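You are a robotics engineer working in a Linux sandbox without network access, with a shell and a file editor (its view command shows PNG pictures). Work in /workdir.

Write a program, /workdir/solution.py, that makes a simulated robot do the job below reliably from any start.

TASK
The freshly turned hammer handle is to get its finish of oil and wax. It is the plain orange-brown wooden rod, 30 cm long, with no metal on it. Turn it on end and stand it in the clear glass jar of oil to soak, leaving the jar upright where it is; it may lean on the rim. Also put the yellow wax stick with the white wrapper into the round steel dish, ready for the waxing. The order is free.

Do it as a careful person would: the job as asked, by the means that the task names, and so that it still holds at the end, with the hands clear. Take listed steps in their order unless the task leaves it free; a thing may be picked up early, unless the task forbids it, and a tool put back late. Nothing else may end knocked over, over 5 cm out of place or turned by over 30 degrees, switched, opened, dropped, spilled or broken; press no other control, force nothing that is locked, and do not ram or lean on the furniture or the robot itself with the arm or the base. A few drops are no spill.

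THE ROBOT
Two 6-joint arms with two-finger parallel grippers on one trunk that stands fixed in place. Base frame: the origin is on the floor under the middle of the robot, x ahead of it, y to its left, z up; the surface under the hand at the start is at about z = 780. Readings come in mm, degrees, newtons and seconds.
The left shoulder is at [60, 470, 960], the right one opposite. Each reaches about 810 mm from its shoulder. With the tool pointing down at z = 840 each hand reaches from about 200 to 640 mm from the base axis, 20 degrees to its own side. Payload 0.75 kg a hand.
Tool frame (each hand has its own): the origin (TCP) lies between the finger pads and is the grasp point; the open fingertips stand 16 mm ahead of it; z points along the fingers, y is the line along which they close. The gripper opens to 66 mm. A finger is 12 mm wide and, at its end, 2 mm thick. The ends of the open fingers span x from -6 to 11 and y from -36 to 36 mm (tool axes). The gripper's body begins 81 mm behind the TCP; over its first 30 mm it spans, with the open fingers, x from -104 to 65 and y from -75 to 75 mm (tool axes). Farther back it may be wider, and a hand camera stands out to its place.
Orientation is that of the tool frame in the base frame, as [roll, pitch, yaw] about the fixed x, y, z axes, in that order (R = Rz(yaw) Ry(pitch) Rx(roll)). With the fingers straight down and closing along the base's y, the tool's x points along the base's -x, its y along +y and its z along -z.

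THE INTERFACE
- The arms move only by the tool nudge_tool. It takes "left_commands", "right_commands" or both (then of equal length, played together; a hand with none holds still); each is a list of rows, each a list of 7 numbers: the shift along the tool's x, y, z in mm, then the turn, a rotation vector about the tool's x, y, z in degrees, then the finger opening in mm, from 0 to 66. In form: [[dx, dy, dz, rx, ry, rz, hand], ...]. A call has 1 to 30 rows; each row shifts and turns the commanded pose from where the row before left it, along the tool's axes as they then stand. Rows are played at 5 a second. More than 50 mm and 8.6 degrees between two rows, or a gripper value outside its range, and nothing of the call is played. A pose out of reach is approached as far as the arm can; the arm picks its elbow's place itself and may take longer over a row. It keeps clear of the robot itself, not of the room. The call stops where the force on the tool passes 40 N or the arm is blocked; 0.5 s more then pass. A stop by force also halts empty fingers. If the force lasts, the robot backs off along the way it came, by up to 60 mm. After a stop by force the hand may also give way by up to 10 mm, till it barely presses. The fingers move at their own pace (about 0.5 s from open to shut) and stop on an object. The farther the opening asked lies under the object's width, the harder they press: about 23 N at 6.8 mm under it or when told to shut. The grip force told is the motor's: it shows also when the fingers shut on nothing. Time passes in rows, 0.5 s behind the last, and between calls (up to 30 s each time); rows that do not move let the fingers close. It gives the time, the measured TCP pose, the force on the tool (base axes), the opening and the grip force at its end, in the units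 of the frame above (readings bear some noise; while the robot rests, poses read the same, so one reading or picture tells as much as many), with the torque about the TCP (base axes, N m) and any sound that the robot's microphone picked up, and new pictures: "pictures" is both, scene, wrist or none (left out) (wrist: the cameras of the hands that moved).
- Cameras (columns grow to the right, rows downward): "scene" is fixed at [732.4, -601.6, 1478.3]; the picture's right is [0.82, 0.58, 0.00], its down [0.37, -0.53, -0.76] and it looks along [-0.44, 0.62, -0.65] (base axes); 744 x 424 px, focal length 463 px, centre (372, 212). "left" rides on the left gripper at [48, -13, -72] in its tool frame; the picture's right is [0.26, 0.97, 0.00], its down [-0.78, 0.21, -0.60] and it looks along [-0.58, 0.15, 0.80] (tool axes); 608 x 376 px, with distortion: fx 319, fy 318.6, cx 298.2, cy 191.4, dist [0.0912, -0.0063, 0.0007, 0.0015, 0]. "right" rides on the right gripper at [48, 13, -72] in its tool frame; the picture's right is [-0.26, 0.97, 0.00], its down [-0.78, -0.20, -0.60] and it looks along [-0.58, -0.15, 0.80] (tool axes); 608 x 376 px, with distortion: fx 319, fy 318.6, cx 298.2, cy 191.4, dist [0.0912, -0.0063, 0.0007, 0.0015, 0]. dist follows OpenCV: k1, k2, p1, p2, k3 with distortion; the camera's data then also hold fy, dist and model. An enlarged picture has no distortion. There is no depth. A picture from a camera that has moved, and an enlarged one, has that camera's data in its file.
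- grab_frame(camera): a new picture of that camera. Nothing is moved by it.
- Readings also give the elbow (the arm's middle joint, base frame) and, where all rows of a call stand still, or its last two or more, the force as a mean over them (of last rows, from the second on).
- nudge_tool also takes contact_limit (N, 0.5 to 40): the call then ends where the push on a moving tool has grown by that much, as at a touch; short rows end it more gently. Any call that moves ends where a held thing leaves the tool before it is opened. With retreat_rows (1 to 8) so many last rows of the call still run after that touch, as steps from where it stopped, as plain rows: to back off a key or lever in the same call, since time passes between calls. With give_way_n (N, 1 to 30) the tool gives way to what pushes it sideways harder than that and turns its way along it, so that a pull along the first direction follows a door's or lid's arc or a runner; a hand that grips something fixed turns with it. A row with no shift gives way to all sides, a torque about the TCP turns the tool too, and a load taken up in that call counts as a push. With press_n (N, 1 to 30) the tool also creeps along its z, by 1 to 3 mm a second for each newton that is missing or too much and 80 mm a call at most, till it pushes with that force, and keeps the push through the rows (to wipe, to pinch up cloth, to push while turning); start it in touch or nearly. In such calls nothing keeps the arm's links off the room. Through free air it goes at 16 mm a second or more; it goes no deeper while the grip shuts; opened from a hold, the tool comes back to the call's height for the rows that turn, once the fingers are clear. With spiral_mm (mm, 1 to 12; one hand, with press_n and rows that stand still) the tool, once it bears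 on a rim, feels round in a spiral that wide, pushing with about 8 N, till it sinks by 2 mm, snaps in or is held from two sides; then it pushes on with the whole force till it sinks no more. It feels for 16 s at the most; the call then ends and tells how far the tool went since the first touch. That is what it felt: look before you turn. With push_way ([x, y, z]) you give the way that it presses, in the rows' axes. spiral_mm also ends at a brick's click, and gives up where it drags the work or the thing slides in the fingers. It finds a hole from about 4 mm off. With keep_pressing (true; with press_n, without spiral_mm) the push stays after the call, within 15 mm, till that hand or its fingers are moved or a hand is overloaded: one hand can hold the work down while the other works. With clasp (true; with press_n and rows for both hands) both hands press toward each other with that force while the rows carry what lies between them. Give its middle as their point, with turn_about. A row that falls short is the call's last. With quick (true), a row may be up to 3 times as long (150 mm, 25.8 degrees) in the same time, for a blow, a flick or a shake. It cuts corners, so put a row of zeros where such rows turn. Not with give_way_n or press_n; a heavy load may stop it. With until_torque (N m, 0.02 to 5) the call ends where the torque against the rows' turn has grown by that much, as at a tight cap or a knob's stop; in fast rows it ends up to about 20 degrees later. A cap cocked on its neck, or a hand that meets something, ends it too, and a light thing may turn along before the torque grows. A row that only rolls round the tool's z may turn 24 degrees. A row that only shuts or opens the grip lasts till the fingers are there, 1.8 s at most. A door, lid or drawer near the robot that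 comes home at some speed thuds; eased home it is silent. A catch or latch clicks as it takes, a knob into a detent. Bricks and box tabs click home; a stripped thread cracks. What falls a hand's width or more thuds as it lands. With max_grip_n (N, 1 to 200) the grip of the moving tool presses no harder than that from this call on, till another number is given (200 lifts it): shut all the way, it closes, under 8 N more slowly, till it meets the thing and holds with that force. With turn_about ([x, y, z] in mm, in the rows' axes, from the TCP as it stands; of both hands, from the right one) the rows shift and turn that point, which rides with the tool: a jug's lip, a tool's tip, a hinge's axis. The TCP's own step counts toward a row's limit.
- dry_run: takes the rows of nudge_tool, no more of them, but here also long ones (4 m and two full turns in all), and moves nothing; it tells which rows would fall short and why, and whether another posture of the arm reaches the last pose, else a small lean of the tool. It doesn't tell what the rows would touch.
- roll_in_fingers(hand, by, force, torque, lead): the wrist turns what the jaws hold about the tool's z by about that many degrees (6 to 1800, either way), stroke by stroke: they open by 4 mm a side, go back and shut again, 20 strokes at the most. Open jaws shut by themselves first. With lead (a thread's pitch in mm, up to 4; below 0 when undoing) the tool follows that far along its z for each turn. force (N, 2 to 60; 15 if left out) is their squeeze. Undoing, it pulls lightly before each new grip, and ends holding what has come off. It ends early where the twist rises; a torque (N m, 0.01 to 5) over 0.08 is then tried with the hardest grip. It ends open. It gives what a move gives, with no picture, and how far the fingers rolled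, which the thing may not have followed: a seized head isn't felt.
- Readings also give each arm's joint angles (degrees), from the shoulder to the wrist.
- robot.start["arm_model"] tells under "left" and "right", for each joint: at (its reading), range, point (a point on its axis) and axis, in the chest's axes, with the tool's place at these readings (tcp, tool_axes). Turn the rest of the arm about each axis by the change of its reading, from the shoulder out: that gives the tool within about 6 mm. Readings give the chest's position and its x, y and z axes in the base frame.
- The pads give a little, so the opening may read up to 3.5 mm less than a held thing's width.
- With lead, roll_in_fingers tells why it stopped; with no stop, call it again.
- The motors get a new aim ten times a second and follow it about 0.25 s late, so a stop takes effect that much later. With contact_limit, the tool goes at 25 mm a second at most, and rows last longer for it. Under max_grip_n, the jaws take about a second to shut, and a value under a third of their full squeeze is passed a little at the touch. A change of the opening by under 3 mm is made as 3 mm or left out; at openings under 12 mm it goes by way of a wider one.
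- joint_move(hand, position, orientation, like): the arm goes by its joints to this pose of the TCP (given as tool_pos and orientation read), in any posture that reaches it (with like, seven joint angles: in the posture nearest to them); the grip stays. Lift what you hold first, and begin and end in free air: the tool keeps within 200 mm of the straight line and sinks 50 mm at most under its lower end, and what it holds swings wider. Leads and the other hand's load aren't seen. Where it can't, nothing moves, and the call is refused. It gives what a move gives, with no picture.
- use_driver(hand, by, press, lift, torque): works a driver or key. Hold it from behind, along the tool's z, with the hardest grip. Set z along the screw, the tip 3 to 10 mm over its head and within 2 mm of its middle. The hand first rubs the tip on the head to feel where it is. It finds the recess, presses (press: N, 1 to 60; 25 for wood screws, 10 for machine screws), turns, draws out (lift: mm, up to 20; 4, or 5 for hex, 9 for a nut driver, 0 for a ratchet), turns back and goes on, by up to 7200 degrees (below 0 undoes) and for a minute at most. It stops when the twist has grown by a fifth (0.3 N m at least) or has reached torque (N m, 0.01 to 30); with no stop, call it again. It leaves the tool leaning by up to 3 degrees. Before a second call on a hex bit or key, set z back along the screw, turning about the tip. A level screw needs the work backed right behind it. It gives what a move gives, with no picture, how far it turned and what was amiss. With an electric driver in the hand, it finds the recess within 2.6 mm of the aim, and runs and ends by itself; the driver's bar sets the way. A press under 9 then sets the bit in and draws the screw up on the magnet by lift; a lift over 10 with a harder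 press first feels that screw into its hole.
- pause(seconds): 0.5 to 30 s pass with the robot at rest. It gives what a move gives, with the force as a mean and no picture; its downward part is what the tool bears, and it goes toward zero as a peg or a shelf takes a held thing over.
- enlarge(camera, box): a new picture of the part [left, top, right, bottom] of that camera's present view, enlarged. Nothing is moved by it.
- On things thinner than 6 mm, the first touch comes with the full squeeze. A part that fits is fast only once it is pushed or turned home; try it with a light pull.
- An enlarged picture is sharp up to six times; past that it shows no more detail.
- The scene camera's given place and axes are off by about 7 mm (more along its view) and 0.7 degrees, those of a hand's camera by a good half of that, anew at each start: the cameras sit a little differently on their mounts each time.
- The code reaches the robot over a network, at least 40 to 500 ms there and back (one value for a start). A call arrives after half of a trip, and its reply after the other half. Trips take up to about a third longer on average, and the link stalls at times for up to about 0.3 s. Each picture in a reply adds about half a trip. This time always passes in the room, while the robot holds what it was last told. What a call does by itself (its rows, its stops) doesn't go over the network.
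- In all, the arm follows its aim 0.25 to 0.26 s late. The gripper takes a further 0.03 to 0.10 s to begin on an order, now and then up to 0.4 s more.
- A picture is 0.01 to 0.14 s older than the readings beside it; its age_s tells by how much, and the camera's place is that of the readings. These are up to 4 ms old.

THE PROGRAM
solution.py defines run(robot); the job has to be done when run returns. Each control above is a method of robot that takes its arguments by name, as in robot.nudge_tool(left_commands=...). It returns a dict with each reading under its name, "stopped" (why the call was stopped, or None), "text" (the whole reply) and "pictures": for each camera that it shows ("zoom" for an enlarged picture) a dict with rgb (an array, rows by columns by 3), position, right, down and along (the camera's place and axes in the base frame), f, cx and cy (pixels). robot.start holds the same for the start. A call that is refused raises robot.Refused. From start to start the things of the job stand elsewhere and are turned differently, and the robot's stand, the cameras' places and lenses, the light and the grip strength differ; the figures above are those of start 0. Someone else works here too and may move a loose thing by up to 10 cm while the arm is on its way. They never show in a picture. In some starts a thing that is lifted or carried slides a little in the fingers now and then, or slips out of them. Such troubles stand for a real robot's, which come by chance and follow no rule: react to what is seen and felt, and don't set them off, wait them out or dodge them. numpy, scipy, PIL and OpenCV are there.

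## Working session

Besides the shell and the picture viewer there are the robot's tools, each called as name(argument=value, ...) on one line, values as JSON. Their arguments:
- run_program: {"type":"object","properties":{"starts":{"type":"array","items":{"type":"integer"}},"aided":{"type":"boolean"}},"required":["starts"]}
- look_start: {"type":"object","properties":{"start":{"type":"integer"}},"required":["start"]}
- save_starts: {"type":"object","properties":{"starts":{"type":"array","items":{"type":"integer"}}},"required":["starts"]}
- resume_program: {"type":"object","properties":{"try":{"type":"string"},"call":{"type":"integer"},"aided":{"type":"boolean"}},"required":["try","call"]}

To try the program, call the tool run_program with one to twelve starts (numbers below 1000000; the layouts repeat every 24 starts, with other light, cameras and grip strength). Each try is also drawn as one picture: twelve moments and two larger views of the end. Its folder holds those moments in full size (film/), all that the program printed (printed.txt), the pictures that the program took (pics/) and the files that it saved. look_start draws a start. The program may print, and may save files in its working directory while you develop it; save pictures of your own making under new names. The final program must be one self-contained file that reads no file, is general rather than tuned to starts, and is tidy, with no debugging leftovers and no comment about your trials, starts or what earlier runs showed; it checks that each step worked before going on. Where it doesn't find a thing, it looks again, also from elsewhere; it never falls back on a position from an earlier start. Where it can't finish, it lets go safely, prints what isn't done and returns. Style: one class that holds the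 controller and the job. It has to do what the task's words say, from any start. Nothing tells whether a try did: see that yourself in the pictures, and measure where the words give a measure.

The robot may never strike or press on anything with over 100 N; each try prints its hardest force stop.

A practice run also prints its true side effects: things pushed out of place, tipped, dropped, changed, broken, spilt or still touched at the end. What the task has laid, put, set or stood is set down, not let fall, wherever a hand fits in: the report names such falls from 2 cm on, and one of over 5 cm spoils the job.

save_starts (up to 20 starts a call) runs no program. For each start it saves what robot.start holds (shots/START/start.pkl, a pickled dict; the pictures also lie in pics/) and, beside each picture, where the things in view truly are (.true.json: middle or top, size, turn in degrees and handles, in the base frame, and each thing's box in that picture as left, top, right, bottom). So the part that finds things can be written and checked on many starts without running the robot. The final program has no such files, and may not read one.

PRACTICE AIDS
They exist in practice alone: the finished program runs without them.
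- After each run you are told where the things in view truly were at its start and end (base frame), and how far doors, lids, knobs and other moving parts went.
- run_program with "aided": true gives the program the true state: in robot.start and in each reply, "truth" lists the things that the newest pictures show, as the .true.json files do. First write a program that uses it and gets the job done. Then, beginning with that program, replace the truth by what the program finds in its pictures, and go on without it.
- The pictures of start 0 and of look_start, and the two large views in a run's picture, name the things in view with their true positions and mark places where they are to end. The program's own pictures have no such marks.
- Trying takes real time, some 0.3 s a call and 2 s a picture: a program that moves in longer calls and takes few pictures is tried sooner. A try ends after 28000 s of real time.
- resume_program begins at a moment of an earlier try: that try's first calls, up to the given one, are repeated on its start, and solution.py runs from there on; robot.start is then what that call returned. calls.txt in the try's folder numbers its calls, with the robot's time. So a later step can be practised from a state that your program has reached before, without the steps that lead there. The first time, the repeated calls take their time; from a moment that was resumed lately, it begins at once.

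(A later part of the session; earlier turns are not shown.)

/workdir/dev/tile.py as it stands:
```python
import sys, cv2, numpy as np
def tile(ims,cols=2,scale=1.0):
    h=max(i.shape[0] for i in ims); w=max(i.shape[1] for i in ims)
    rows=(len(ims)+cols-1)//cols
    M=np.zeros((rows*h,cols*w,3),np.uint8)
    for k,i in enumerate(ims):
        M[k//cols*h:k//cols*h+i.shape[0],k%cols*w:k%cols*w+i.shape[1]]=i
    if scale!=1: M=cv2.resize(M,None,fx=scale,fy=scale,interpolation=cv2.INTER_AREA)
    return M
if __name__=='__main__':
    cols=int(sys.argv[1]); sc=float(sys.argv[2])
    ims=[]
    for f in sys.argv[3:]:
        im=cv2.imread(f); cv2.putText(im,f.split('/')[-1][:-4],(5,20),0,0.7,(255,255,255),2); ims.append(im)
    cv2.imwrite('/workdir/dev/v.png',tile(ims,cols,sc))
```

run_program(starts=[0,1,2,3,5,9], aided=true)

```text
start 0: the program ran to its end; ended at 236 s after 149 calls; force stops 0; side effects: none; picture: runs/007_start0/film.png
truly, at the start (base frame, mm): hammer handle middle [393.0, -220.0, 796.0], turned 0.0 degrees; jar of finishing oil middle [532.0, 104.0, 835.0], turned 59.0 degrees; wax stick middle [580.0, -40.0, 791.0], turned 70.0 degrees; steel oil dish middle [297.0, 132.0, 803.0], turned -40.0 degrees; centre punch middle [517.0, -278.0, 786.0], turned -86.0 degrees
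truly, at the end (base frame, mm): hammer handle middle [528.0, 101.0, 934.0], turned 78.0 degrees; jar of finishing oil middle [532.0, 104.0, 835.0], turned 59.0 degrees; wax stick middle [296.0, 140.0, 816.0], turned 102.0 degrees; steel oil dish middle [297.0, 132.0, 803.0], turned -40.0 degrees; coarse sanding block middle [530.0, -490.0, 795.0], turned -94.0 degrees; centre punch middle [517.0, -278.0, 786.0], turned -86.0 degrees
truly, parts that move: caliper leg turns from 0 (shut) to 45 (open) degrees: 0 at the start, 0 to 0 on the way, 0 at the end
Done: the wax is in the dish.
Done: the handle is in the jar.

start 1: the program ran to its end; ended at 153 s after 100 calls; force stops 0; side effects: none; picture: runs/007_start1/film.png
truly, at the start (base frame, mm): hammer handle middle [393.0, -220.0, 796.0], turned 0.0 degrees; jar of finishing oil middle [568.0, -36.0, 835.0], turned 113.0 degrees; wax stick middle [489.0, -180.0, 791.0], turned -15.0 degrees; steel oil dish middle [431.0, 149.0, 803.0], turned -83.0 degrees; centre punch middle [517.0, -278.0, 786.0], turned -86.0 degrees; caliper leg middle [596.0, -261.0, 784.0], turned to 0.0 degrees (shut 0.0, open 45.0)
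truly, at the end (base frame, mm): hammer handle middle [567.0, -33.0, 934.0], turned 28.0 degrees; jar of finishing oil middle [568.0, -36.0, 835.0], turned 113.0 degrees; wax stick middle [435.0, 153.0, 816.0], turned 30.0 degrees; steel oil dish middle [431.0, 149.0, 803.0], turned -83.0 degrees; centre punch middle [517.0, -278.0, 786.0], turned -86.0 degrees; coarse sanding block middle [530.0, -490.0, 795.0], turned -94.0 degrees
truly, parts that move: caliper leg turns from 0 (shut) to 45 (open) degrees: 0 at the start, 0 to 0 on the way, 0 at the end; tool rest lock lever turns from 0 (shut) to 90 (open) degrees: 0 at the start, 0 to 0 on the way, 0 at the end; banjo lock lever turns from 0 (shut) to 50 (open) degrees: -0 at the start, -0 to -0 on the way, -0 at the end
Done: the wax is in the dish.
Done: the handle is in the jar.

start 2: the program ran to its end; ended at 152 s after 120 calls; force stops 0; side effects: none; picture: runs/007_start2/film.png
truly, at the start (base frame, mm): hammer handle middle [393.0, -220.0, 796.0], turned 0.0 degrees; jar of finishing oil middle [491.0, 25.0, 835.0], turned 100.0 degrees; wax stick middle [581.0, -130.0, 791.0], turned -17.0 degrees; steel oil dish middle [396.0, 149.0, 803.0], turned 10.0 degrees; centre punch middle [517.0, -278.0, 786.0], turned -86.0 degrees; caliper leg middle [596.0, -261.0, 784.0], turned to 0.0 degrees (shut 0.0, open 45.0); outside calipers middle [645.0, -286.0, 781.0], turned -90.0 degrees; coarse sanding block middle [530.0, -490.0, 795.0], turned -94.0 degrees
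truly, at the end (base frame, mm): hammer handle middle [489.0, 29.0, 934.0], turned 46.0 degrees; jar of finishing oil middle [491.0, 25.0, 835.0], turned 100.0 degrees; wax stick middle [399.0, 153.0, 816.0], turned 27.0 degrees; steel oil dish middle [396.0, 149.0, 803.0], turned 10.0 degrees; centre punch middle [517.0, -278.0, 786.0], turned -86.0 degrees; coarse sanding block middle [530.0, -490.0, 795.0], turned -94.0 degrees
truly, parts that move: caliper leg turns from 0 (shut) to 45 (open) degrees: 0 at the start, 0 to 0 on the way, 0 at the end; banjo lock lever turns from 0 (shut) to 50 (open) degrees: -0 at the start, -0 to -0 on the way, -0 at the end
Done: the wax is in the dish.
Done: the handle is in the jar.

start 3: the program ran to its end; ended at 255 s after 191 calls; force stops 0; side effects: none; picture: runs/007_start3/film.png
truly, at the start (base frame, mm): hammer handle middle [393.0, -170.0, 796.0], turned 0.0 degrees; jar of finishing oil middle [577.0, 80.0, 835.0], turned -138.0 degrees; wax stick middle [584.0, -53.0, 791.0], turned 49.0 degrees; steel oil dish middle [330.0, 113.0, 803.0], turned -9.0 degrees; centre punch middle [517.0, -228.0, 786.0], turned -86.0 degrees; caliper leg middle [596.0, -211.0, 784.0], turned to 0.0 degrees (shut 0.0, open 45.0)
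truly, at the end (base frame, mm): hammer handle middle [575.0, 81.0, 934.0], turned 76.0 degrees; jar of finishing oil middle [577.0, 80.0, 835.0], turned -138.0 degrees; wax stick middle [330.0, 124.0, 817.0], turned 76.0 degrees; steel oil dish middle [330.0, 113.0, 803.0], turned -9.0 degrees; coarse sanding block middle [530.0, -440.0, 795.0], turned -94.0 degrees; centre punch middle [517.0, -228.0, 786.0], turned -86.0 degrees
truly, parts that move: caliper leg turns from 0 (shut) to 45 (open) degrees: 0 at the start, 0 to 0 on the way, 0 at the end; banjo lock lever turns from 0 (shut) to 50 (open) degrees: -0 at the start, -0 to -0 on the way, -0 at the end; tool rest lock lever turns from 0 (shut) to 90 (open) degrees: 0 at the start, 0 to 0 on the way, 0 at the end
Setback: the right hand stays 13 mm short of its goal
Setback: the right hand stays 28 mm short of its goal
Done: the wax is in the dish.
Done: the handle is in the jar.

start 5: the program ran to its end; ended at 193 s after 146 calls; force stops 0; side effects: none; picture: runs/007_start5/film.png
truly, at the start (base frame, mm): hammer handle middle [393.0, -170.0, 796.0], turned 0.0 degrees; jar of finishing oil middle [539.0, 87.0, 835.0], turned -160.0 degrees; wax stick middle [543.0, -73.0, 791.0], turned -80.0 degrees; steel oil dish middle [450.0, 222.0, 803.0], turned 72.0 degrees; centre punch middle [517.0, -228.0, 786.0], turned -86.0 degrees
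truly, at the end (base frame, mm): hammer handle middle [538.0, 81.0, 934.0], turned 44.0 degrees; jar of finishing oil middle [539.0, 87.0, 835.0], turned -160.0 degrees; wax stick middle [456.0, 226.0, 816.0], turned -118.0 degrees; steel oil dish middle [450.0, 222.0, 803.0], turned 72.0 degrees; coarse sanding block middle [530.0, -440.0, 795.0], turned -94.0 degrees; centre punch middle [517.0, -228.0, 786.0], turned -86.0 degrees
truly, parts that move: caliper leg turns from 0 (shut) to 45 (open) degrees: 0 at the start, 0 to 0 on the way, 0 at the end
Done: the wax is in the dish.
Done: the handle is in the jar.

start 9: the program ran to its end; ended at 249 s after 175 calls; force stops 0; side effects: none; picture: runs/007_start9/film.png
truly, at the start (base frame, mm): hammer handle middle [443.0, -170.0, 796.0], turned 0.0 degrees; jar of finishing oil middle [627.0, 145.0, 835.0], turned -152.0 degrees; wax stick middle [582.0, -45.0, 791.0], turned 177.0 degrees; steel oil dish middle [330.0, 55.0, 803.0], turned -12.0 degrees; centre punch middle [567.0, -228.0, 786.0], turned -86.0 degrees
truly, at the end (base frame, mm): hammer handle middle [607.0, 171.0, 927.0], turned 11.0 degrees; jar of finishing oil middle [627.0, 145.0, 835.0], turned -152.0 degrees; wax stick middle [337.0, 84.0, 816.0], turned 94.0 degrees; steel oil dish middle [335.0, 78.0, 803.0], turned -5.0 degrees; coarse sanding block middle [580.0, -440.0, 795.0], turned -94.0 degrees
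truly, parts that move: caliper leg turns from 0 (shut) to 45 (open) degrees: 0 at the start, 0 to 0 on the way, 0 at the end; left bench drawer slides from 0 (shut) to 340 (open) mm: 0 at the start, 0 to 0 on the way, 0 at the end
Setback: the handle caught on something on its way down
Setback: the right hand cannot bring the handle any further
Setback: the right hand cannot bring the handle any further
Setback: the right hand cannot bring the handle any further
Setback: the handle caught on something on its way down
Setback: the left arm finds no free way
Done: the wax is in the dish.
Done: the handle is in the jar.
```

```bash
cd /workdir/runs; tail -qn1 007_*/log.txt; grep -v "find(\|      at \|bias" 007_start9/log.txt | cut -c1-200 | head -150
```

```text
END 231.4 calls 147 real 248 cpu 39
END 148.8 calls 100 real 131 cpu 23
END 149.4 calls 120 real 148 cpu 27
END 252.9 calls 187 real 374 cpu 47
END 191.2 calls 143 real 184 cpu 37
END 246.0 calls 174 real 332 cpu 54
[0] #1 calibrate('left',) -> None: l:f 0.79/0.55
[1] #2 calibrate('right',) -> None: r:f 0.82/0.53
[6] #8 look(['jar', 'dish', 'wax', 'handle'], ['left'], 54) -> False: l:j 0.68/1.00 l:d 0.82/0.93 l:w 0.23/0.11 l:h 0.00/0.50
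[7] #9 look(['jar', 'dish', 'wax', 'handle'], ['right'], 54) -> False: r:j 0.00/0.00 r:d 0.66/0.53 r:w 0.82/1.00 r:h 0.93/0.80
GRASP wax right at 10 tilt -30 lean -12 x1.0 flip 0 3.3s
   #10 swing l [ 29.5 -29.1 110.9  -1.7  94.6   2.3] -> [ 0.2  1.3 -0.4  0.1  0.3  0.2] at [ 251.4  377.5 1096.6] gap 66.0 t 10.7
   #11 fingers r 44 -> 43.9 0.1
   #12 swing r [ 47.7  32.7  67.9 -20.7  49.4  68. ] -> [ 0.1  0.5  0.5  0.7  0.7 -0.4] at [507.  -43.  944.2] gap 43.9 t 14.3
[8] #16 refresh() -> False: s:j 0.75/1.00 s:w 0.86/1.00 s:h 0.57/1.00
   #17 push r [  2.   -1.8 -64.7] [-4.2  3.2 -0. ] got [  2.2  -1.3 -62.2] [-3.9  2.6 -0.2] F [-11.  -11.4   2.5] gap 43.9 z 882.0
[9] #18 look(['wax'], ['right'], 37.5) -> True: r:w 0.92/0.98
   #19 push r [ 52.   -1.3 -44.5] [ 0.  0. -0.] got [ 52.4  -3.  -45.9] [ 0.   0.1 -0.1] F [-17.7 -16.1   1.8] gap 43.9 z 839.0
[10] #20 look(['wax'], ['right'], 16.5) -> True: r:w 0.96/0.79
   #21 push r [ 17.    7.7 -36.7] [0. 0. 0.] got [ 16.1   8.6 -37.5] [-0.  -0.1  0. ] F [-20.1 -17.4   2.7] gap 43.9 z 805.4
   #22 fingers r 0 -> 25.2 32.5
   #23 push r [ -0.8 -12.9  53.3] [0. 0. 0.] got [ -2.1 -13.2  24.1] [-1.5  1.6  0. ] F [21.9 21.3 -6.9] gap 24.5 z 830.7
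   #24 push r [ 1.3  0.3 29.2] [ 0. -0.  0.] got [ 0.3 -0.2 24.4] [-0.5  0.6 -0.1] F [ 0.5  0.7 -7.9] gap 24.5 z 855.1
PUT
[11] #27 refresh() -> False: s:j 0.79/1.00 s:h 0.53/0.88
   #27 fingers l 66.0 -> 66.0 0.1
   #28 swing l [ 57.2 -19.3 133.7   0.   34.9  -4.4] -> [-0.3 -0.1 -0.2 -0.   0.3 -0.1] at [240.  202.4 973.3] gap 66.0 t 32.0
   refused joint_move it found no way there; nothing moved
   #28 swing r [ 55.5  39.2  56.3   6.6  69.3 137. ] -> [-13.3  15.1 -10.8 -22.8 -12.3 -78.8] at [575.7 -44.3 857.8] gap 24.5 t 32.0
   #29 swing r [ 52.5  41.5  54.1   1.3  64.8 124.8] -> [-0.1  3.2  0.  -0.   0.1 -0.4] at [426.5  33.8 893.4] gap 24.8 t 34.8
   #30 swing r [ 58.7  38.8  56.8  10.1  69.8 150.1] -> [-0.1  3.2 -0.2 -0.4 -0.2 -0.4] at [336.6  65.3 905.1] gap 24.5 t 36.0
[12] #33 look(['wax', 'dish'], ['scene', 'left', 'right'], 60) -> True: s:w 0.33/0.54 s:d 0.62/1.00 l:w 0.45/0.81 l:d 0.70/1.00 r:w 0.99/0.46 r:d 0.57/0.54
      held [-1.2 -0.5 19.9] axis [ 87.1  -0.  -49.2] rel [  0.3   0.9 107.3] dir [-1.7 70.4 71. ] TRUE [  2.   1. 106.] 46 89.0
   #34 push r [ -1.    0.8 -34.5] [-1.2 -1.4 -2.8] got [ -2.4  -0.2 -20.8] [-0.  -1.5 -2.7] F [ 8.9 12.2  2.6] gap 24.5 z 886.0
   #35 push r [  1.3  -0.2 -13.3] [-0.  0. -0.] got [ 0.9  1.1 -4. ] [ 0.7 -0.5 -0.2] F [0.4 0.6 3.4] gap 24.5 z 882.0
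   #36 push r [-0.  -2.1 -9. ] [-0.  0.  0.] got [-0.5 -1.7 -8. ] [-0.  -0.1 -0. ] F [3.2 4.4 5.7] gap 24.5 z 874.0
[13] #39 look(['wax', 'dish'], ['scene', 'left', 'right'], 24) -> True: s:w 0.36/0.55 s:d 0.70/0.90 l:w 0.54/0.70 l:d 0.61/0.95 r:w 0.97/0.45 r:d 0.69/0.44
      held [-1.2  0.  18.9] axis [ 90.1  -2.6 -43.3] rel [-0.6 -0.  74.7] dir [-0.2 74.3 67. ] TRUE [ 2.  0. 73.] 46 88.0
SET DOWN
   #40 stopped: stopped in row 12 (right hand): the force on the tool changed by as much as was asked; the
   #40 push r [ -0.   -0.  -43.1] [0. 0. 0.] got [  0.9   5.5 -28.4] [ 1.6 -0.8 -0.2] F [-1.  -1.9  0.2] gap 24.1 z 845.1
   #41 fingers r 44 -> 44.2 0.0
   #42 push r [-10.1 -27.4  85.1] [0. 0. 0.] got [ -9.8 -27.2  72.7] [-0.8  0.4  0.4] F [10.9 18.6 -2.2] gap 44.2 z 918.1
   #43 swing l [ 29.2 -25.9 108.   -0.4  98.2  -1.1] -> [ 0.1  1.2  0.8 -0.  -0.3 -0.1] at [ 250.4  379.4 1091.2] gap 66.0 t 55.4
   #44 swing r [ 23.7 -29.7 110.5  -4.8  98.   -0.5] -> [ 0.4  1.3 -0.2 -0.  -0.1  0.6] at [ 253.  -377.  1096.2] gap 44.2 t 58.3
   #57 fingers l 66.0 -> 66.0 0.2
   #58 swing l [ 43.5   0.3 100.5   4.1  64.9 -23. ] -> [-0.3  0.1  0.9 -0.   0.5  0.3] at [ 340.2  202.7 1006.6] gap 66.0 t 65.8
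GRASP handle right at -15 tilt 0 lean 0 x-1.0 flip 0 0.7s
   #62 swing l [ 29.2 -25.9 108.   -0.4  98.2  -1.1] -> [-0.   1.5 -0.3  0.2 -0.3 -0.5] at [ 254.   376.9 1095.9] gap 66.0 t 69.7
   #63 fingers r 58 -> 58.1 0.1
   #64 swing r [ 34.8  18.9  89.9  -2.1  59.7 -53.1] -> [-0.2  0.   0.9 -0.1  0.2  0.2] at [ 449.2 -183.8  927.5] gap 58.1 t 73.2
[18] #66 refresh() -> False: s:j 0.79/1.00 s:h 0.55/1.00
   #67 push r [ -2.2   1.  -52.5] [-3.3  4.8  0.4] got [ -1.9   2.3 -51.8] [-3.2  4.7  0.6] F [-11.9  -7.8   1.3] gap 58.1 z 875.7
[19] #68 look(['handle'], ['right'], 37.5) -> True: r:h 0.99/0.70
   #69 push r [-13.2  18.9 -34.2] [-3.1  1.7 -1.3] got [-13.4  18.6 -34.5] [-3.1  1.9 -1.1] F [-12.  -10.6   1.6] gap 58.1 z 834.8
[20] #70 look(['handle'], ['right'], 16.5) -> True: r:h 0.99/0.67
   #71 push r [  3.2  -3.4 -38. ] [ 0. -0. -0.] got [  5.1   0.7 -33.4] [ 0.4 -0.5  0.1] F [2.9 2.6 6.2] gap 58.1 z 804.7
   #72 push r [-1.9 -4.1 -4.6] [-0.  0. -0.] got [-2.1 -3.9 -5.7] [-0.1  0.1 -0.1] F [2.  3.  4.9] gap 58.1 z 799.0
   #73 fingers r 0 -> 24.1 32.9
   #74 push r [-0.2  0.4 56.5] [-0.  0. -0.] got [-6.3 -5.6 32.7] [-1.7  2.2 -0.1] F [ -0.3   0.  -10.2] gap 24.1 z 831.3
   #75 push r [ 6.1  6.  23.8] [ 0. -0. -0.] got [ 8.1  6.2 22.4] [-0.  -0.1 -0.1] F [-0.3  0.1 -9.5] gap 24.1 z 853.7
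PUT
[21] #76 refresh() -> False: s:j 0.76/1.00
LAY (45.0,)
   #77 swing r [44.2 22.1 92.5  2.4 63.7 98.4] -> [-0.1  2.8 -0.4  0.1  0.4 -0.3] at [ 379.7 -137.6  868.9] gap 24.1 t 94.4
   #78 swing r [ 50.2  22.8  93.9   4.1  61.3 140.9] -> [-0.2  1.8 -0.2 -0.   0.3 -0.3] at [ 341.9 -104.1  863.6] gap 24.1 t 95.9
SET DOWN
   #79 push r [ -2.1  -0.9 -30. ] [-0.  0. -0.] got [ -0.5   0.1 -18.3] [ 1.  -1.2 -0.3] F [2.7 1.4 5.5] gap 24.1 z 845.3
   #80 push r [ -2.   -1.3 -11.4] [-0.  0.  0.] got [ -1.3  -0.7 -10.7] [ 0.1 -0.  -0.1] F [3.1 2.2 5.9] gap 24.1 z 834.6
   #81 push r [ -0.1  -0.  -14.1] [-1.9  1.8  0.3] got [ -2.   -1.  -10.3] [-1.6  1.9  0.5] F [-11.8 -14.   11. ] gap 24.1 z 824.3
   #82 stopped: stopped in row 3 (right hand): the force on the tool changed by as much as was asked; the 
   #82 push r [ -0.   -0.  -40.7] [0. 0. 0.] got [-0.3 -1.  -0.4] [-0.3  0.1 -0.1] F [-4.2 -4.9 -1.7] gap 24.1 z 823.9
   #83 stopped: stopped in row 4 (right hand): the force on the tool changed by as much as was asked; the 
   #83 push r [ -0.   -0.  -40.4] [0. 0. 0.] got [-1.1 -0.6  0. ] [-0.2  0.3 -0.1] F [-4.3 -6.2 -0.8] gap 24.1 z 823.9
   #84 stopped: stopped in row 4 (right hand): the force on the tool changed by as much as was asked; the 
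   #84 push r [ -0.   -0.  -40.4] [0. 0. 0.] got [ 0.  -0.1 -0.2] [-0.1  0.   0. ] F [-5.5 -7.6 -1.8] gap 24.1 z 823.7
   #85 stopped: stopped in row 4 (right hand): the force on the tool changed by as much as was asked; the 
   #85 push r [ -0.   -0.  -40.3] [0. 0. 0.] got [ 0.   0.  -0.2] [-0.1  0.  -0. ] F [-5.8 -8.8 -1.7] gap 24.1 z 823.5
   #86 stopped: stopped in row 5 (right hand): the force on the tool changed by as much as was asked; the 
   #86 push r [ -0.   -0.  -40.1] [0. 0. 0.] got [ 1.2  0.4 -0.5] [ 0.2 -0.3 -0.1] F [-3.6 -4.8 -0.9] gap 24.1 z 823.0
   #87 stopped: stopped in row 4 (right hand): the force on the tool changed by as much as was asked; the 
   #87 push r [ -0.   -0.  -39.5] [0. 0. 0.] got [-1.1 -0.2 -0.1] [-0.1  0.3  0.5] F [-3.8 -4.6 -1.8] gap 24.1 z 822.9
SETBACK RuntimeError('the handle caught on something on its way down')
   #88 push r [ 3.2  2.5 30.6] [ 0. -0. -0.] got [-0.8 -0.2 16.4] [-1.4  1.5  0.1] F [ 0.  -0.4 -9.5] gap 24.1 z 839.3
   #89 push r [ 4.   2.7 14.2] [ 0. -0. -0.] got [ 3.3  2.7 12.8] [-0.1  0.   0.1] F [ -0.3   0.4 -10.7] gap 24.1 z 852.1
PUT
[22] #90 refresh() -> False: s:j 0.80/1.00
LAY (45.0,)
SETBACK RuntimeError('the right hand cannot bring the handle any further')
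PUT
[23] #91 refresh() -> False: s:j 0.79/1.00
LAY (45.0,)
SETBACK RuntimeError('the right hand cannot bring the handle any further')
PUT
[24] #92 refresh() -> False: s:j 0.80/1.00
LAY (45.0,)
SETBACK RuntimeError('the right hand cannot bring the handle any further')
LAY ()
SET DOWN
   #93 push r [  0.7  -0.  -29.5] [ 1.8 -1.9 -0.6] got [  6.8   4.4 -10.2] [ 3.2 -3.3 -0.9] F [4.  4.1 2.9] gap 24.1 z 841.9
   #94 push r [ -6.5  -4.9 -19. ] [-0.  0.  0.] got [ -4.7  -4.2 -15.8] [ 0.3 -0.3 -0. ] F [2.6 2.7 5.3] gap 24.1 z 826.1
   #95 stopped: stopped in row 4 (right hand): the force on the tool changed by as much as was asked; the 
   #95 push r [ -0.   -0.  -42.2] [0. 0. 0.] got [ 0.7  1.7 -3.8] [ 0.6 -0.4 -0.1] F [-2.6 -2.  -2. ] gap 24.1 z 822.3
   #96 stopped: stopped in row 4 (right hand): the force on the tool changed by as much as was asked; the 
   #96 push r [ -0.   -0.  -38.2] [0. 0. 0.] got [1.5 1.3 0. ] [ 0.5 -0.3 -0.1] F [ 0.6  1.9 -0.6] gap 24.1 z 822.3
   #97 stopped: stopped in row 4 (right hand): the force on the tool changed by as much as was asked; the 
   #97 push r [ -0.   -0.  -38.1] [0. 0. 0.] got [-0.6 -0.9 -0.3] [-0.2  0.1  0. ] F [ 1.7  1.5 -0.2] gap 24.1 z 822.0
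   #98 stopped: stopped in row 4 (right hand): the force on the tool changed by as much as was asked; the 
   #98 push r [ -0.   -0.  -37.9] [0. 0. 0.] got [ 0.1 -0.1  0. ] [0. 0. 0.] F [2.4 2.8 0.8] gap 24.1 z 822.0
   #99 stopped: stopped in row 2 (right hand): the force on the tool changed by as much as was asked; the 
   #99 push r [ -0.   -0.  -37.9] [0. 0. 0.] got [-0.4 -0.8  0.2] [-0.3  0.1  0. ] F [-2.2 -2.  -1.3] gap 24.1 z 822.2
   #100 stopped: stopped in row 4 (right hand): the force on the tool changed by as much as was asked; the 
   #100 push r [ -0.   -0.  -38.1] [0. 0. 0.] got [ 0.9  0.8 -0.3] [ 0.2 -0.2 -0.1] F [-2.8 -5.2 -2.4] gap 24.1 z 821.9
SETBACK RuntimeError('the handle caught on something on its way down')
   #101 push r [-3.6 -2.2 31.6] [-2.4  2.5  0.6] got [-8.3 -8.1 17.7] [-4.1  3.9  0.6] F [ -0.2  -0.5 -11.5] gap 24.1 z 839.6
   #102 push r [ 4.7  5.9 13.9] [ 0. -0. -0.] got [ 5.2  6.5 13.8] [ 0.1 -0.1  0.2] F [ -0.9  -1.  -10. ] gap 24.1 z 853.4
LAY ()
SET DOWN
   #103 push r [ -0.5  -0.6 -29.6] [ 1.6 -1.3 -0.2] got [  3.3   5.3 -12.2] [ 3.1 -2.2 -0.2] F [2.7 2.5 2.7] gap 24.1 z 841.2
   #104 push r [ -4.1  -6.4 -17. ] [-0.  0.  0.] got [ -3.7  -5.6 -14.8] [ 0.3 -0.2  0.2] F [1.7 2.1 5.9] gap 24.1 z 826.4
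   #105 stopped: stopped in row 12 (right hand): the force on the tool changed by as much as was asked; the
   #105 push r [ -0.   -0.  -42.4] [0. 0. 0.] got [  1.9   2.3 -28.4] [ 0.8 -0.6 -0.2] F [-0.4  0.9 -2. ] gap 24.1 z 798.0
   #106 fingers r 58 -> 58.1 0.2
   #107 push r [-2.9 -3.2 89.9] [0. 0. 0.] got [-5.6 -6.2 77.2] [-1.2  1.3  0.1] F [ 0.4  0.9 -8.9] gap 58.1 z 875.2
   #108 swing r [ 24.8 -29.  109.4  -3.4 101.4   2. ] -> [ 0.4  1.4 -0.2  0.  -0.2  0.5] at [ 252.8 -377.2 1096. ] gap 58.1 t 157.7
   #121 fingers l 66.0 -> 66.0 0.0
   #122 swing l [ 43.5   0.3 100.5   4.1  64.9 -23. ] -> [-0.4  0.2  0.7 -0.   0.8  0.1] at [ 340.3  203.3 1006.4] gap 66.0 t 165.3
GRASP handle left at -30 tilt 30 lean 0 x-1.0 flip 0 0.8s
   #126 fingers l 58 -> 58.1 0.1
   #127 swing l [ 55.7  28.1  79.3  23.8  42.7 -53.8] -> [-0.1  0.3  0.8 -0.7  0.7  0.4] at [340.1 -20.8 937.6] gap 58.1 t 172.5
[29] #129 refresh() -> False: s:j 0.80/1.00 s:h 0.62/1.00
   #130 push l [ -2.3  -1.1 -61. ] [ 4.1  3.2 -0. ] got [ -3.4  -2.3 -59.6] [ 3.5  2.9 -0.1] F [-10.9  17.7   0.9] gap 58.1 z 878.0
[30] #131 look(['handle'], ['left'], 37.5) -> True: l:h 0.99/0.75
   #132 push l [ -9.6 -49.4 -42.3] [3.8 1.8 1.2] got [ -8.2 -50.3 -43.8] [3.7 1.6 1.4] F [-12.9  22.2   1.3] gap 58.1 z 835.3
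[31] #133 look(['handle'], ['left'], 16.5) -> True: l:h 0.91/1.00
   #134 push l [ -0.9 -14.3 -34.6] [-0.  0.  0.] got [ -1.1 -11.1 -35.4] [ 0.4  0.2 -0.2] F [-11.   22.1   4.1] gap 58.1 z 800.8
   #135 push l [ 0.2 -3.2  0.8] [-0.  0.  0.] got [ 0.4 -4.5  2.2] [-0.4 -0.2  0.2] F [-13.8  24.7   2.4] gap 58.1 z 803.0
   #136 fingers l 0 -> 24.8 32.9
   #137 push l [ 0.3  1.4 53.5] [-0.  0.  0.] got [-3.3  4.  20.8] [ 2.5  1.6 -0.3] F [ -1.7   3.1 -10.3] gap 24.8 z 823.9
   #138 push l [ 3.6 -2.6 32.7] [-0. -0.  0.] got [ 3.5 -4.3 32.1] [-0.  -0.1 -0.1] F [ -2.5   4.8 -10.7] gap 24.8 z 856.0
PUT
[32] #139 refresh() -> False: s:j 0.79/1.00
   #140 fingers r 66.0 -> 66.0 0.1
   #141 swing r [ 42.5  25.3  65.3   8.2  54.9 -16.2] -> [-0.2  0.5  0.3 -0.   1.1  0.1] at [ 488.4  -36.  1028.2] gap 66.0 t 191.7
SETBACK RuntimeError('the left arm finds no free way')
PUT
[33] #142 refresh() -> False: s:j 0.78/1.00
   #142 fingers r 66.0 -> 66.0 0.0
   #143 swing l [ 59.4  21.4  86.9 -13.   43.7 -44.1] -> [ 0.2  2.8 -0.1 -0.1  0.1  0.6] at [370.   31.8 928.8] gap 24.8 t 197.0
   #144 swing l [  40.1   26.2   64.4  -54.6   45.3 -117.8] -> [ 0.1  3.  -0.1  0.8  0.4 -0.3] at [ 624.9  165.  1087.1] gap 24.8 t 199.2
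[34] #146 look(['handle', 'jar'], ['scene', 'right'], 60) -> True: s:h 0.98/0.91 s:j 0.65/1.00 r:h 0.78/0.65 r:j 0.54/1.00
      held [-31.3 -16.1  20.3] axis [-92.7   3.4  37.3] rel [ -6.1  14.1 269.7] dir [-15.3  -3.6 -98.8] TRUE [ -4.  15. 269.] 9 14.0
   #147 push l [  0.4 -15.4  14.1] [ 2.  -8.8 -0.2] got [  1.  -11.2  27.2] [ 1.6 -9.9 -0.4] F [ 12.4 -11.6   3.2] gap 24.8 z 1114.3
   #148 push l [ -4.   -2.7 -13.2] [0. 0. 0.] got [ -4.5  -2.3 -13.6] [0.1 0.1 0.1] F [ 12.6 -11.4   3.5] gap 24.8 z 1100.7
[35] #150 look(['handle', 'jar'], ['scene', 'right'], 60) -> True: s:h 0.98/0.92 s:j 0.69/1.00 r:h 0.78/0.61 r:j 0.59/1.00
      held [-30.9 -20.5  19.1] axis [-92.8   4.3  37. ] rel [ -4.5   6.9 284.8] dir [   1.4   -1.6 -100. ] TRUE [ -2.   5. 281.] 0 14.0
```

View /workdir/runs/007_start9/film.png

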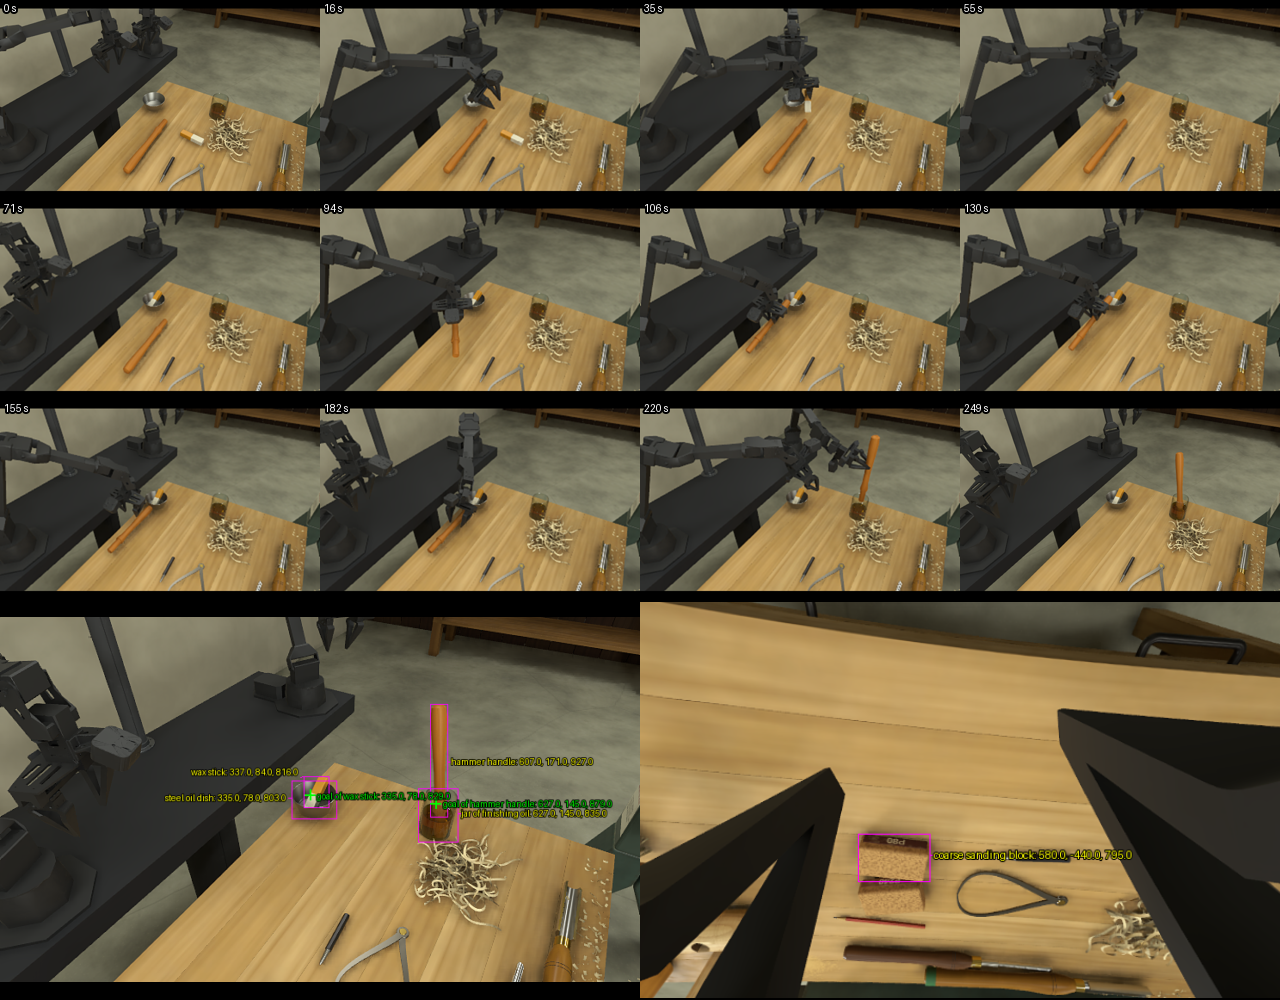

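```bash
cd /workdir/runs; for s in 0 1 2 3 5 9; do echo == $s; grep "find(" 007_start$s/log.txt | sed -e 's/#[0-9]* //' -e "s/find(//" -e "s/, None) -> None//" -e 's/\/1.00//g'| tr '\n' ' ' | cut -c1-1500; echo; done;  grep -B12 -A3 SETBACK 007_start3/log.txt | cut -c1-200
```

```text
== 0
[2] 'jar', True: s:j 0.87 [3] 'dish', True: s:d 0.60 [4] 'wax', False: s:w 0.79 [5] 'handle', False: s:h 0.63 [12] 'jar', True: s:j 0.85 [13] 'dish', True: s:d 0.63 [14] 'wax', False: s:w 0.81 [15] 'handle', False: s:h 0.62 [24] 'jar', True: s:j 0.83 [25] 'dish', True: s:d 0.48 s:d 0.54 [26] 'wax', True: s:w 0.69 [27] 'handle', False: s:h 0.62 [35] 'jar', True: s:j 0.64 [36] 'dish', True: s:d 0.52 [37] 'wax', True: s:w 0.69 [38] 'handle', True: s:h 0.77 

== 1
[2] 'jar', True: s:j 0.86/0.95 [3] 'dish', True: s:d 0.79 [4] 'wax', False: s:w 0.87 [5] 'handle', False: s:h 0.81 [15] 'jar', True: s:j 0.86/0.95 [16] 'dish', True: s:d 0.77 [17] 'wax', True: s:w 0.49 [18] 'handle', False: s:h 0.79 [26] 'jar', True: s:j 0.75/0.95 [27] 'dish', True: s:d 0.78 [28] 'wax', True: s:w 0.49 [29] 'handle', True: s:h 0.76 

== 2
[2] 'jar', True: s:j 0.88 [3] 'dish', True: s:d 0.78 [4] 'wax', False: s:w 0.90 [5] 'handle', False: s:h 0.86 [17] 'jar', True: s:j 0.87 [18] 'dish', True: s:d 0.80 [19] 'wax', True: s:w 0.87 [20] 'handle', False: s:h 0.86 [28] 'jar', True: s:j 0.67 [29] 'dish', True: s:d 0.79 [30] 'wax', True: s:w 0.87 [31] 'handle', True: s:h 0.77 

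== 3
[2] 'jar', True: s:j 0.79 [3] 'dish', True: s:d 0.75 [4] 'wax', False: s:w 0.69 [5] 'handle', False: s:h 0.56 [11] 'jar', True: s:j 0.79 [12] 'dish', True: s:d 0.73 [13] 'wax', False: s:w 0.69 [14] 'handle', False: s:h 0.56 [18] 'jar', True: s:j 0.78 [19] 'dish', True: s:d 0.73 [20] 'wax', False: s:w 0.68 [21] 'handle', False: s:h 0.55 [25] 'handle', True: s:h 0.47/0.91 s:h 0.52/0.91 [27] 'jar', True: s:j 0.78 [28] 'dish', True: s:d 0.73 [29] 'wax', False: s:w 0.82 [30] 'handle', False: s:h 0.56 [38] 'jar', True: s:j 0.77 [39] 'dish', True: s:d 0.58 [40] 'wax', True: s:w 0.84 [41] 'handle', False: s:h 0.54 [49] 'jar', True: s:j 0.63 [50] 'dish', True: s:d 0.61 [51] 'wax', True: s:w 0.82 [52] 'handle', True: s:h 0.75 

== 5
[2] 'jar', True: s:j 0.84 [3] 'dish', True: s:d 0.66 [4] 'wax', False: s:w 0.89 [5] 'handle', False: s:h 0.83 [12] 'jar', True: s:j 0.86 [13] 'dish', True: s:d 0.65 [14] 'wax', False: s:w 0.84 [15] 'handle', False: s:h 0.80 [22] 'jar', True: s:j 0.86 [23] 'dish', True: s:d 0.62 [24] 'wax', True: s:w 0.67 [25] 'handle', False: s:h 0.83 [33] 'jar', True: s:j 0.65 [34] 'dish', True: s:d 0.39 s:d 0.11 s:d 0.22 s:d 0.16 s:d 0.19 s:d 0.40 s:d 0.12 s:d 0.11 s:d 0.22 s:d 0.15 l:d 0.70/0.73 [35] 'wax', True: s:w 0.49 [36] 'handle', True: s:h 0.69 

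== 9
[2] 'jar', True: s:j 0.79 [3] 'dish', True: s:d 0.63 [4] 'wax', False: s:w 0.87 [5] 'handle', False: s:h 0.55 [14] 'jar', True: s:j 0.78 [15] 'dish', True: s:d 0.49 s:d 0.49 s:d 0.16 s:d 0.08 s:d 0.19 s:d 0.49 s:d 0.47 s:d 0.17 s:d 0.08 s:d 0.19 l:d 0.73/0.87 [16] 'wax', True: s:w 0.64 [17] 'handle', False: s:h 0.56 [25] 'jar', True: s:j 0.80 [26] 'dish', True: s:d 0.46 s:d 0.45 s:d 0.15 s:d 0.08 s:d 0.18 s:d 0.46 s:d 0.45 s:d 0.17 s:d 0.10 s:d 0.08 l:d 0.70/0.85 [27] 'wax', True: s:w 0.68 [28] 'handle', False: s:h 0.57 [38] 'jar', True: s:j 0.73 [39] 'dish', True: s:d 0.50 [40] 'wax', True: s:w 0.69 [41] 'handle', True: s:h 0.77 

[8] #16 refresh() -> False: s:d 0.80/0.66 s:w 0.69/0.72 s:h 0.58/0.83
   #17 push r [ -3.5  -3.9 -72.7] [-3.4  5.4 -1.1] got [ -4.1  -5.  -74.6] [-3.5  5.6 -1.3] F [-9.1 -6.6  1.9] gap 44.1 z 872.0
[9] #18 look(['wax'], ['right'], 37.5) -> True: r:w 0.90/0.76
      bias l [-8.   6.3  1.4] [-1.4 -1.  -4.9] r [-6.6 13.4 -4.7] [ 1.3 -0.9 -1.5]
   #19 push r [  5.   -2.5 -32.7] [-0. -0. -0.] got [  4.1   0.3 -31.8] [0.1 0.1 0.1] F [3.  4.  5.9] gap 44.1 z 834.8
   #20 push r [ 0.9 -2.8  0. ] [-0. -0. -0.] got [ 1.5 -3.5 -1.9] [-0.1  0.  -0.1] F [5.3 4.7 4.3] gap 44.1 z 832.9
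[10] #21 look(['wax'], ['right'], 16.5) -> True: r:w 0.90/0.68
      bias l [-8.   6.3  1.4] [-1.4 -1.  -4.9] r [-8.  14.6 -3.9] [ 1.5 -1.5 -1.8]
   #22 stopped: stopped in row 3 (right hand): the force on the tool changed by as much as was asked; the 
   #22 push r [ 15.8  16.7 -34.8] [ 0. -0. -0.] got [  6.1   4.8 -30.7] [-0.7  1.  -0.1] F [14.6 10.6 -4.6] gap 44.1 z 803.0
   #23 stopped: stopped in row 3 (right hand): the force on the tool changed by as much as was asked; the 
   #23 push r [ 9.7 11.9 -4.1] [ 0.9 -2.4 -0.4] got [7.8 9.  8.9] [ 1.4 -2.5 -0.4] F [9.8 7.7 0.5] gap 44.1 z 811.9
SETBACK RuntimeError('the right hand stays 13 mm short of its goal')
   #24 push r [-16.9 -18.4  62. ] [-0.  0. -0.] got [-20.2 -20.1  46.7] [-0.6  1.1 -0. ] F [17.3 14.  -5.3] gap 44.1 z 858.6
   #25 push r [ 3.3  1.7 15.3] [ 0. -0.  0.] got [ 0.1  0.1 10.7] [-0.6  0.6  0.2] F [-3.1 -2.  -8.2] gap 44.1 z 869.3
   #26 swing r [ 19.6 -26.2 107.1   1.4 100.8  -3.3] -> [ 0.3  1.4 -0.4  0.  -0.1  0.2] at [ 253.7 -377.5 1096.6] gap 44.1 t 31.9
--
[15] #36 refresh() -> False: s:w 0.68/1.00 s:h 0.55/1.00
   #37 push r [ -0.8  -2.5 -67.5] [-3.9  4.3 -0.1] got [ -1.6  -2.9 -65.9] [-3.6  4.3 -0.1] F [-17.7 -15.3  -0.4] gap 44.1 z 879.3
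[16] #38 look(['wax'], ['right'], 37.5) -> True: r:w 0.83/0.83
      bias l [-8.   6.3  1.4] [-1.4 -1.  -4.9] r [ 2.  15.8  0.1] [ 2.7 -1.7 -1.7]
   #39 push r [ -4.   -7.1 -44.8] [-0.8 -1.3 -0.3] got [ -1.3  -6.9 -39.9] [-0.4 -1.4 -0.7] F [3.8 4.5 5.4] gap 44.1 z 843.4
   #40 push r [-2.7 -0.2  0. ] [-0.  0.  0.] got [-2.7 -2.  -5.7] [-0.3  0.3 -0.1] F [7.3 6.  3.4] gap 44.1 z 837.7
[17] #41 look(['wax'], ['right'], 16.5) -> True: r:w 0.81/0.65
      bias l [-8.   6.3  1.4] [-1.4 -1.  -4.9] r [-2.7 17.3  0.7] [ 2.1 -1.4 -2.6]
   #42 stopped: stopped in row 2 (right hand): the force on the tool changed by as much as was asked; the 
   #42 push r [ 21.1   8.2 -34. ] [ 0.  0. -0.] got [ -0.6  -0.4 -11.9] [-0.7  0.8  0.1] F [14.2 13.4 -2.2] gap 44.1 z 826.4
   #43 stopped: stopped in row 2 (right hand): the force on the tool changed by as much as was asked; the 
   #43 push r [ 21.7   8.6 -22.1] [ 0. -0. -0.] got [ 1.8  1.  -4.4] [-0.2  0.1  0.1] F [16.  14.  -2.5] gap 44.1 z 822.0
SETBACK RuntimeError('the right hand stays 28 mm short of its goal')
   #44 push r [-1.8  6.  55.8] [ 0. -0. -0.] got [-5.5  2.1 42. ] [-0.9  0.9 -0.3] F [-2.4 -2.6 -8. ] gap 44.1 z 864.0
   #45 swing r [ 18.8 -27.5 108.9   2.  100.2  -3.2] -> [ 0.   1.2 -0.3  0.3 -0.2 -0.4] at [ 253.5 -377.7 1096.8] gap 44.1 t 56.7
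[18] #47 find('jar', True, None) -> None: s:j 0.78/1.00
```

```bash
cd /workdir/runs; python3 ../dev/tile.py 2 1.0 007_start9/d15_0.jpg 007_start5/d34_0.jpg 007_start3/d25_0.jpg 007_start9/d05_0.jpg 007_start1/d17_0.jpg 007_start5/d35_0.jpg
```

```text
(no output)
```

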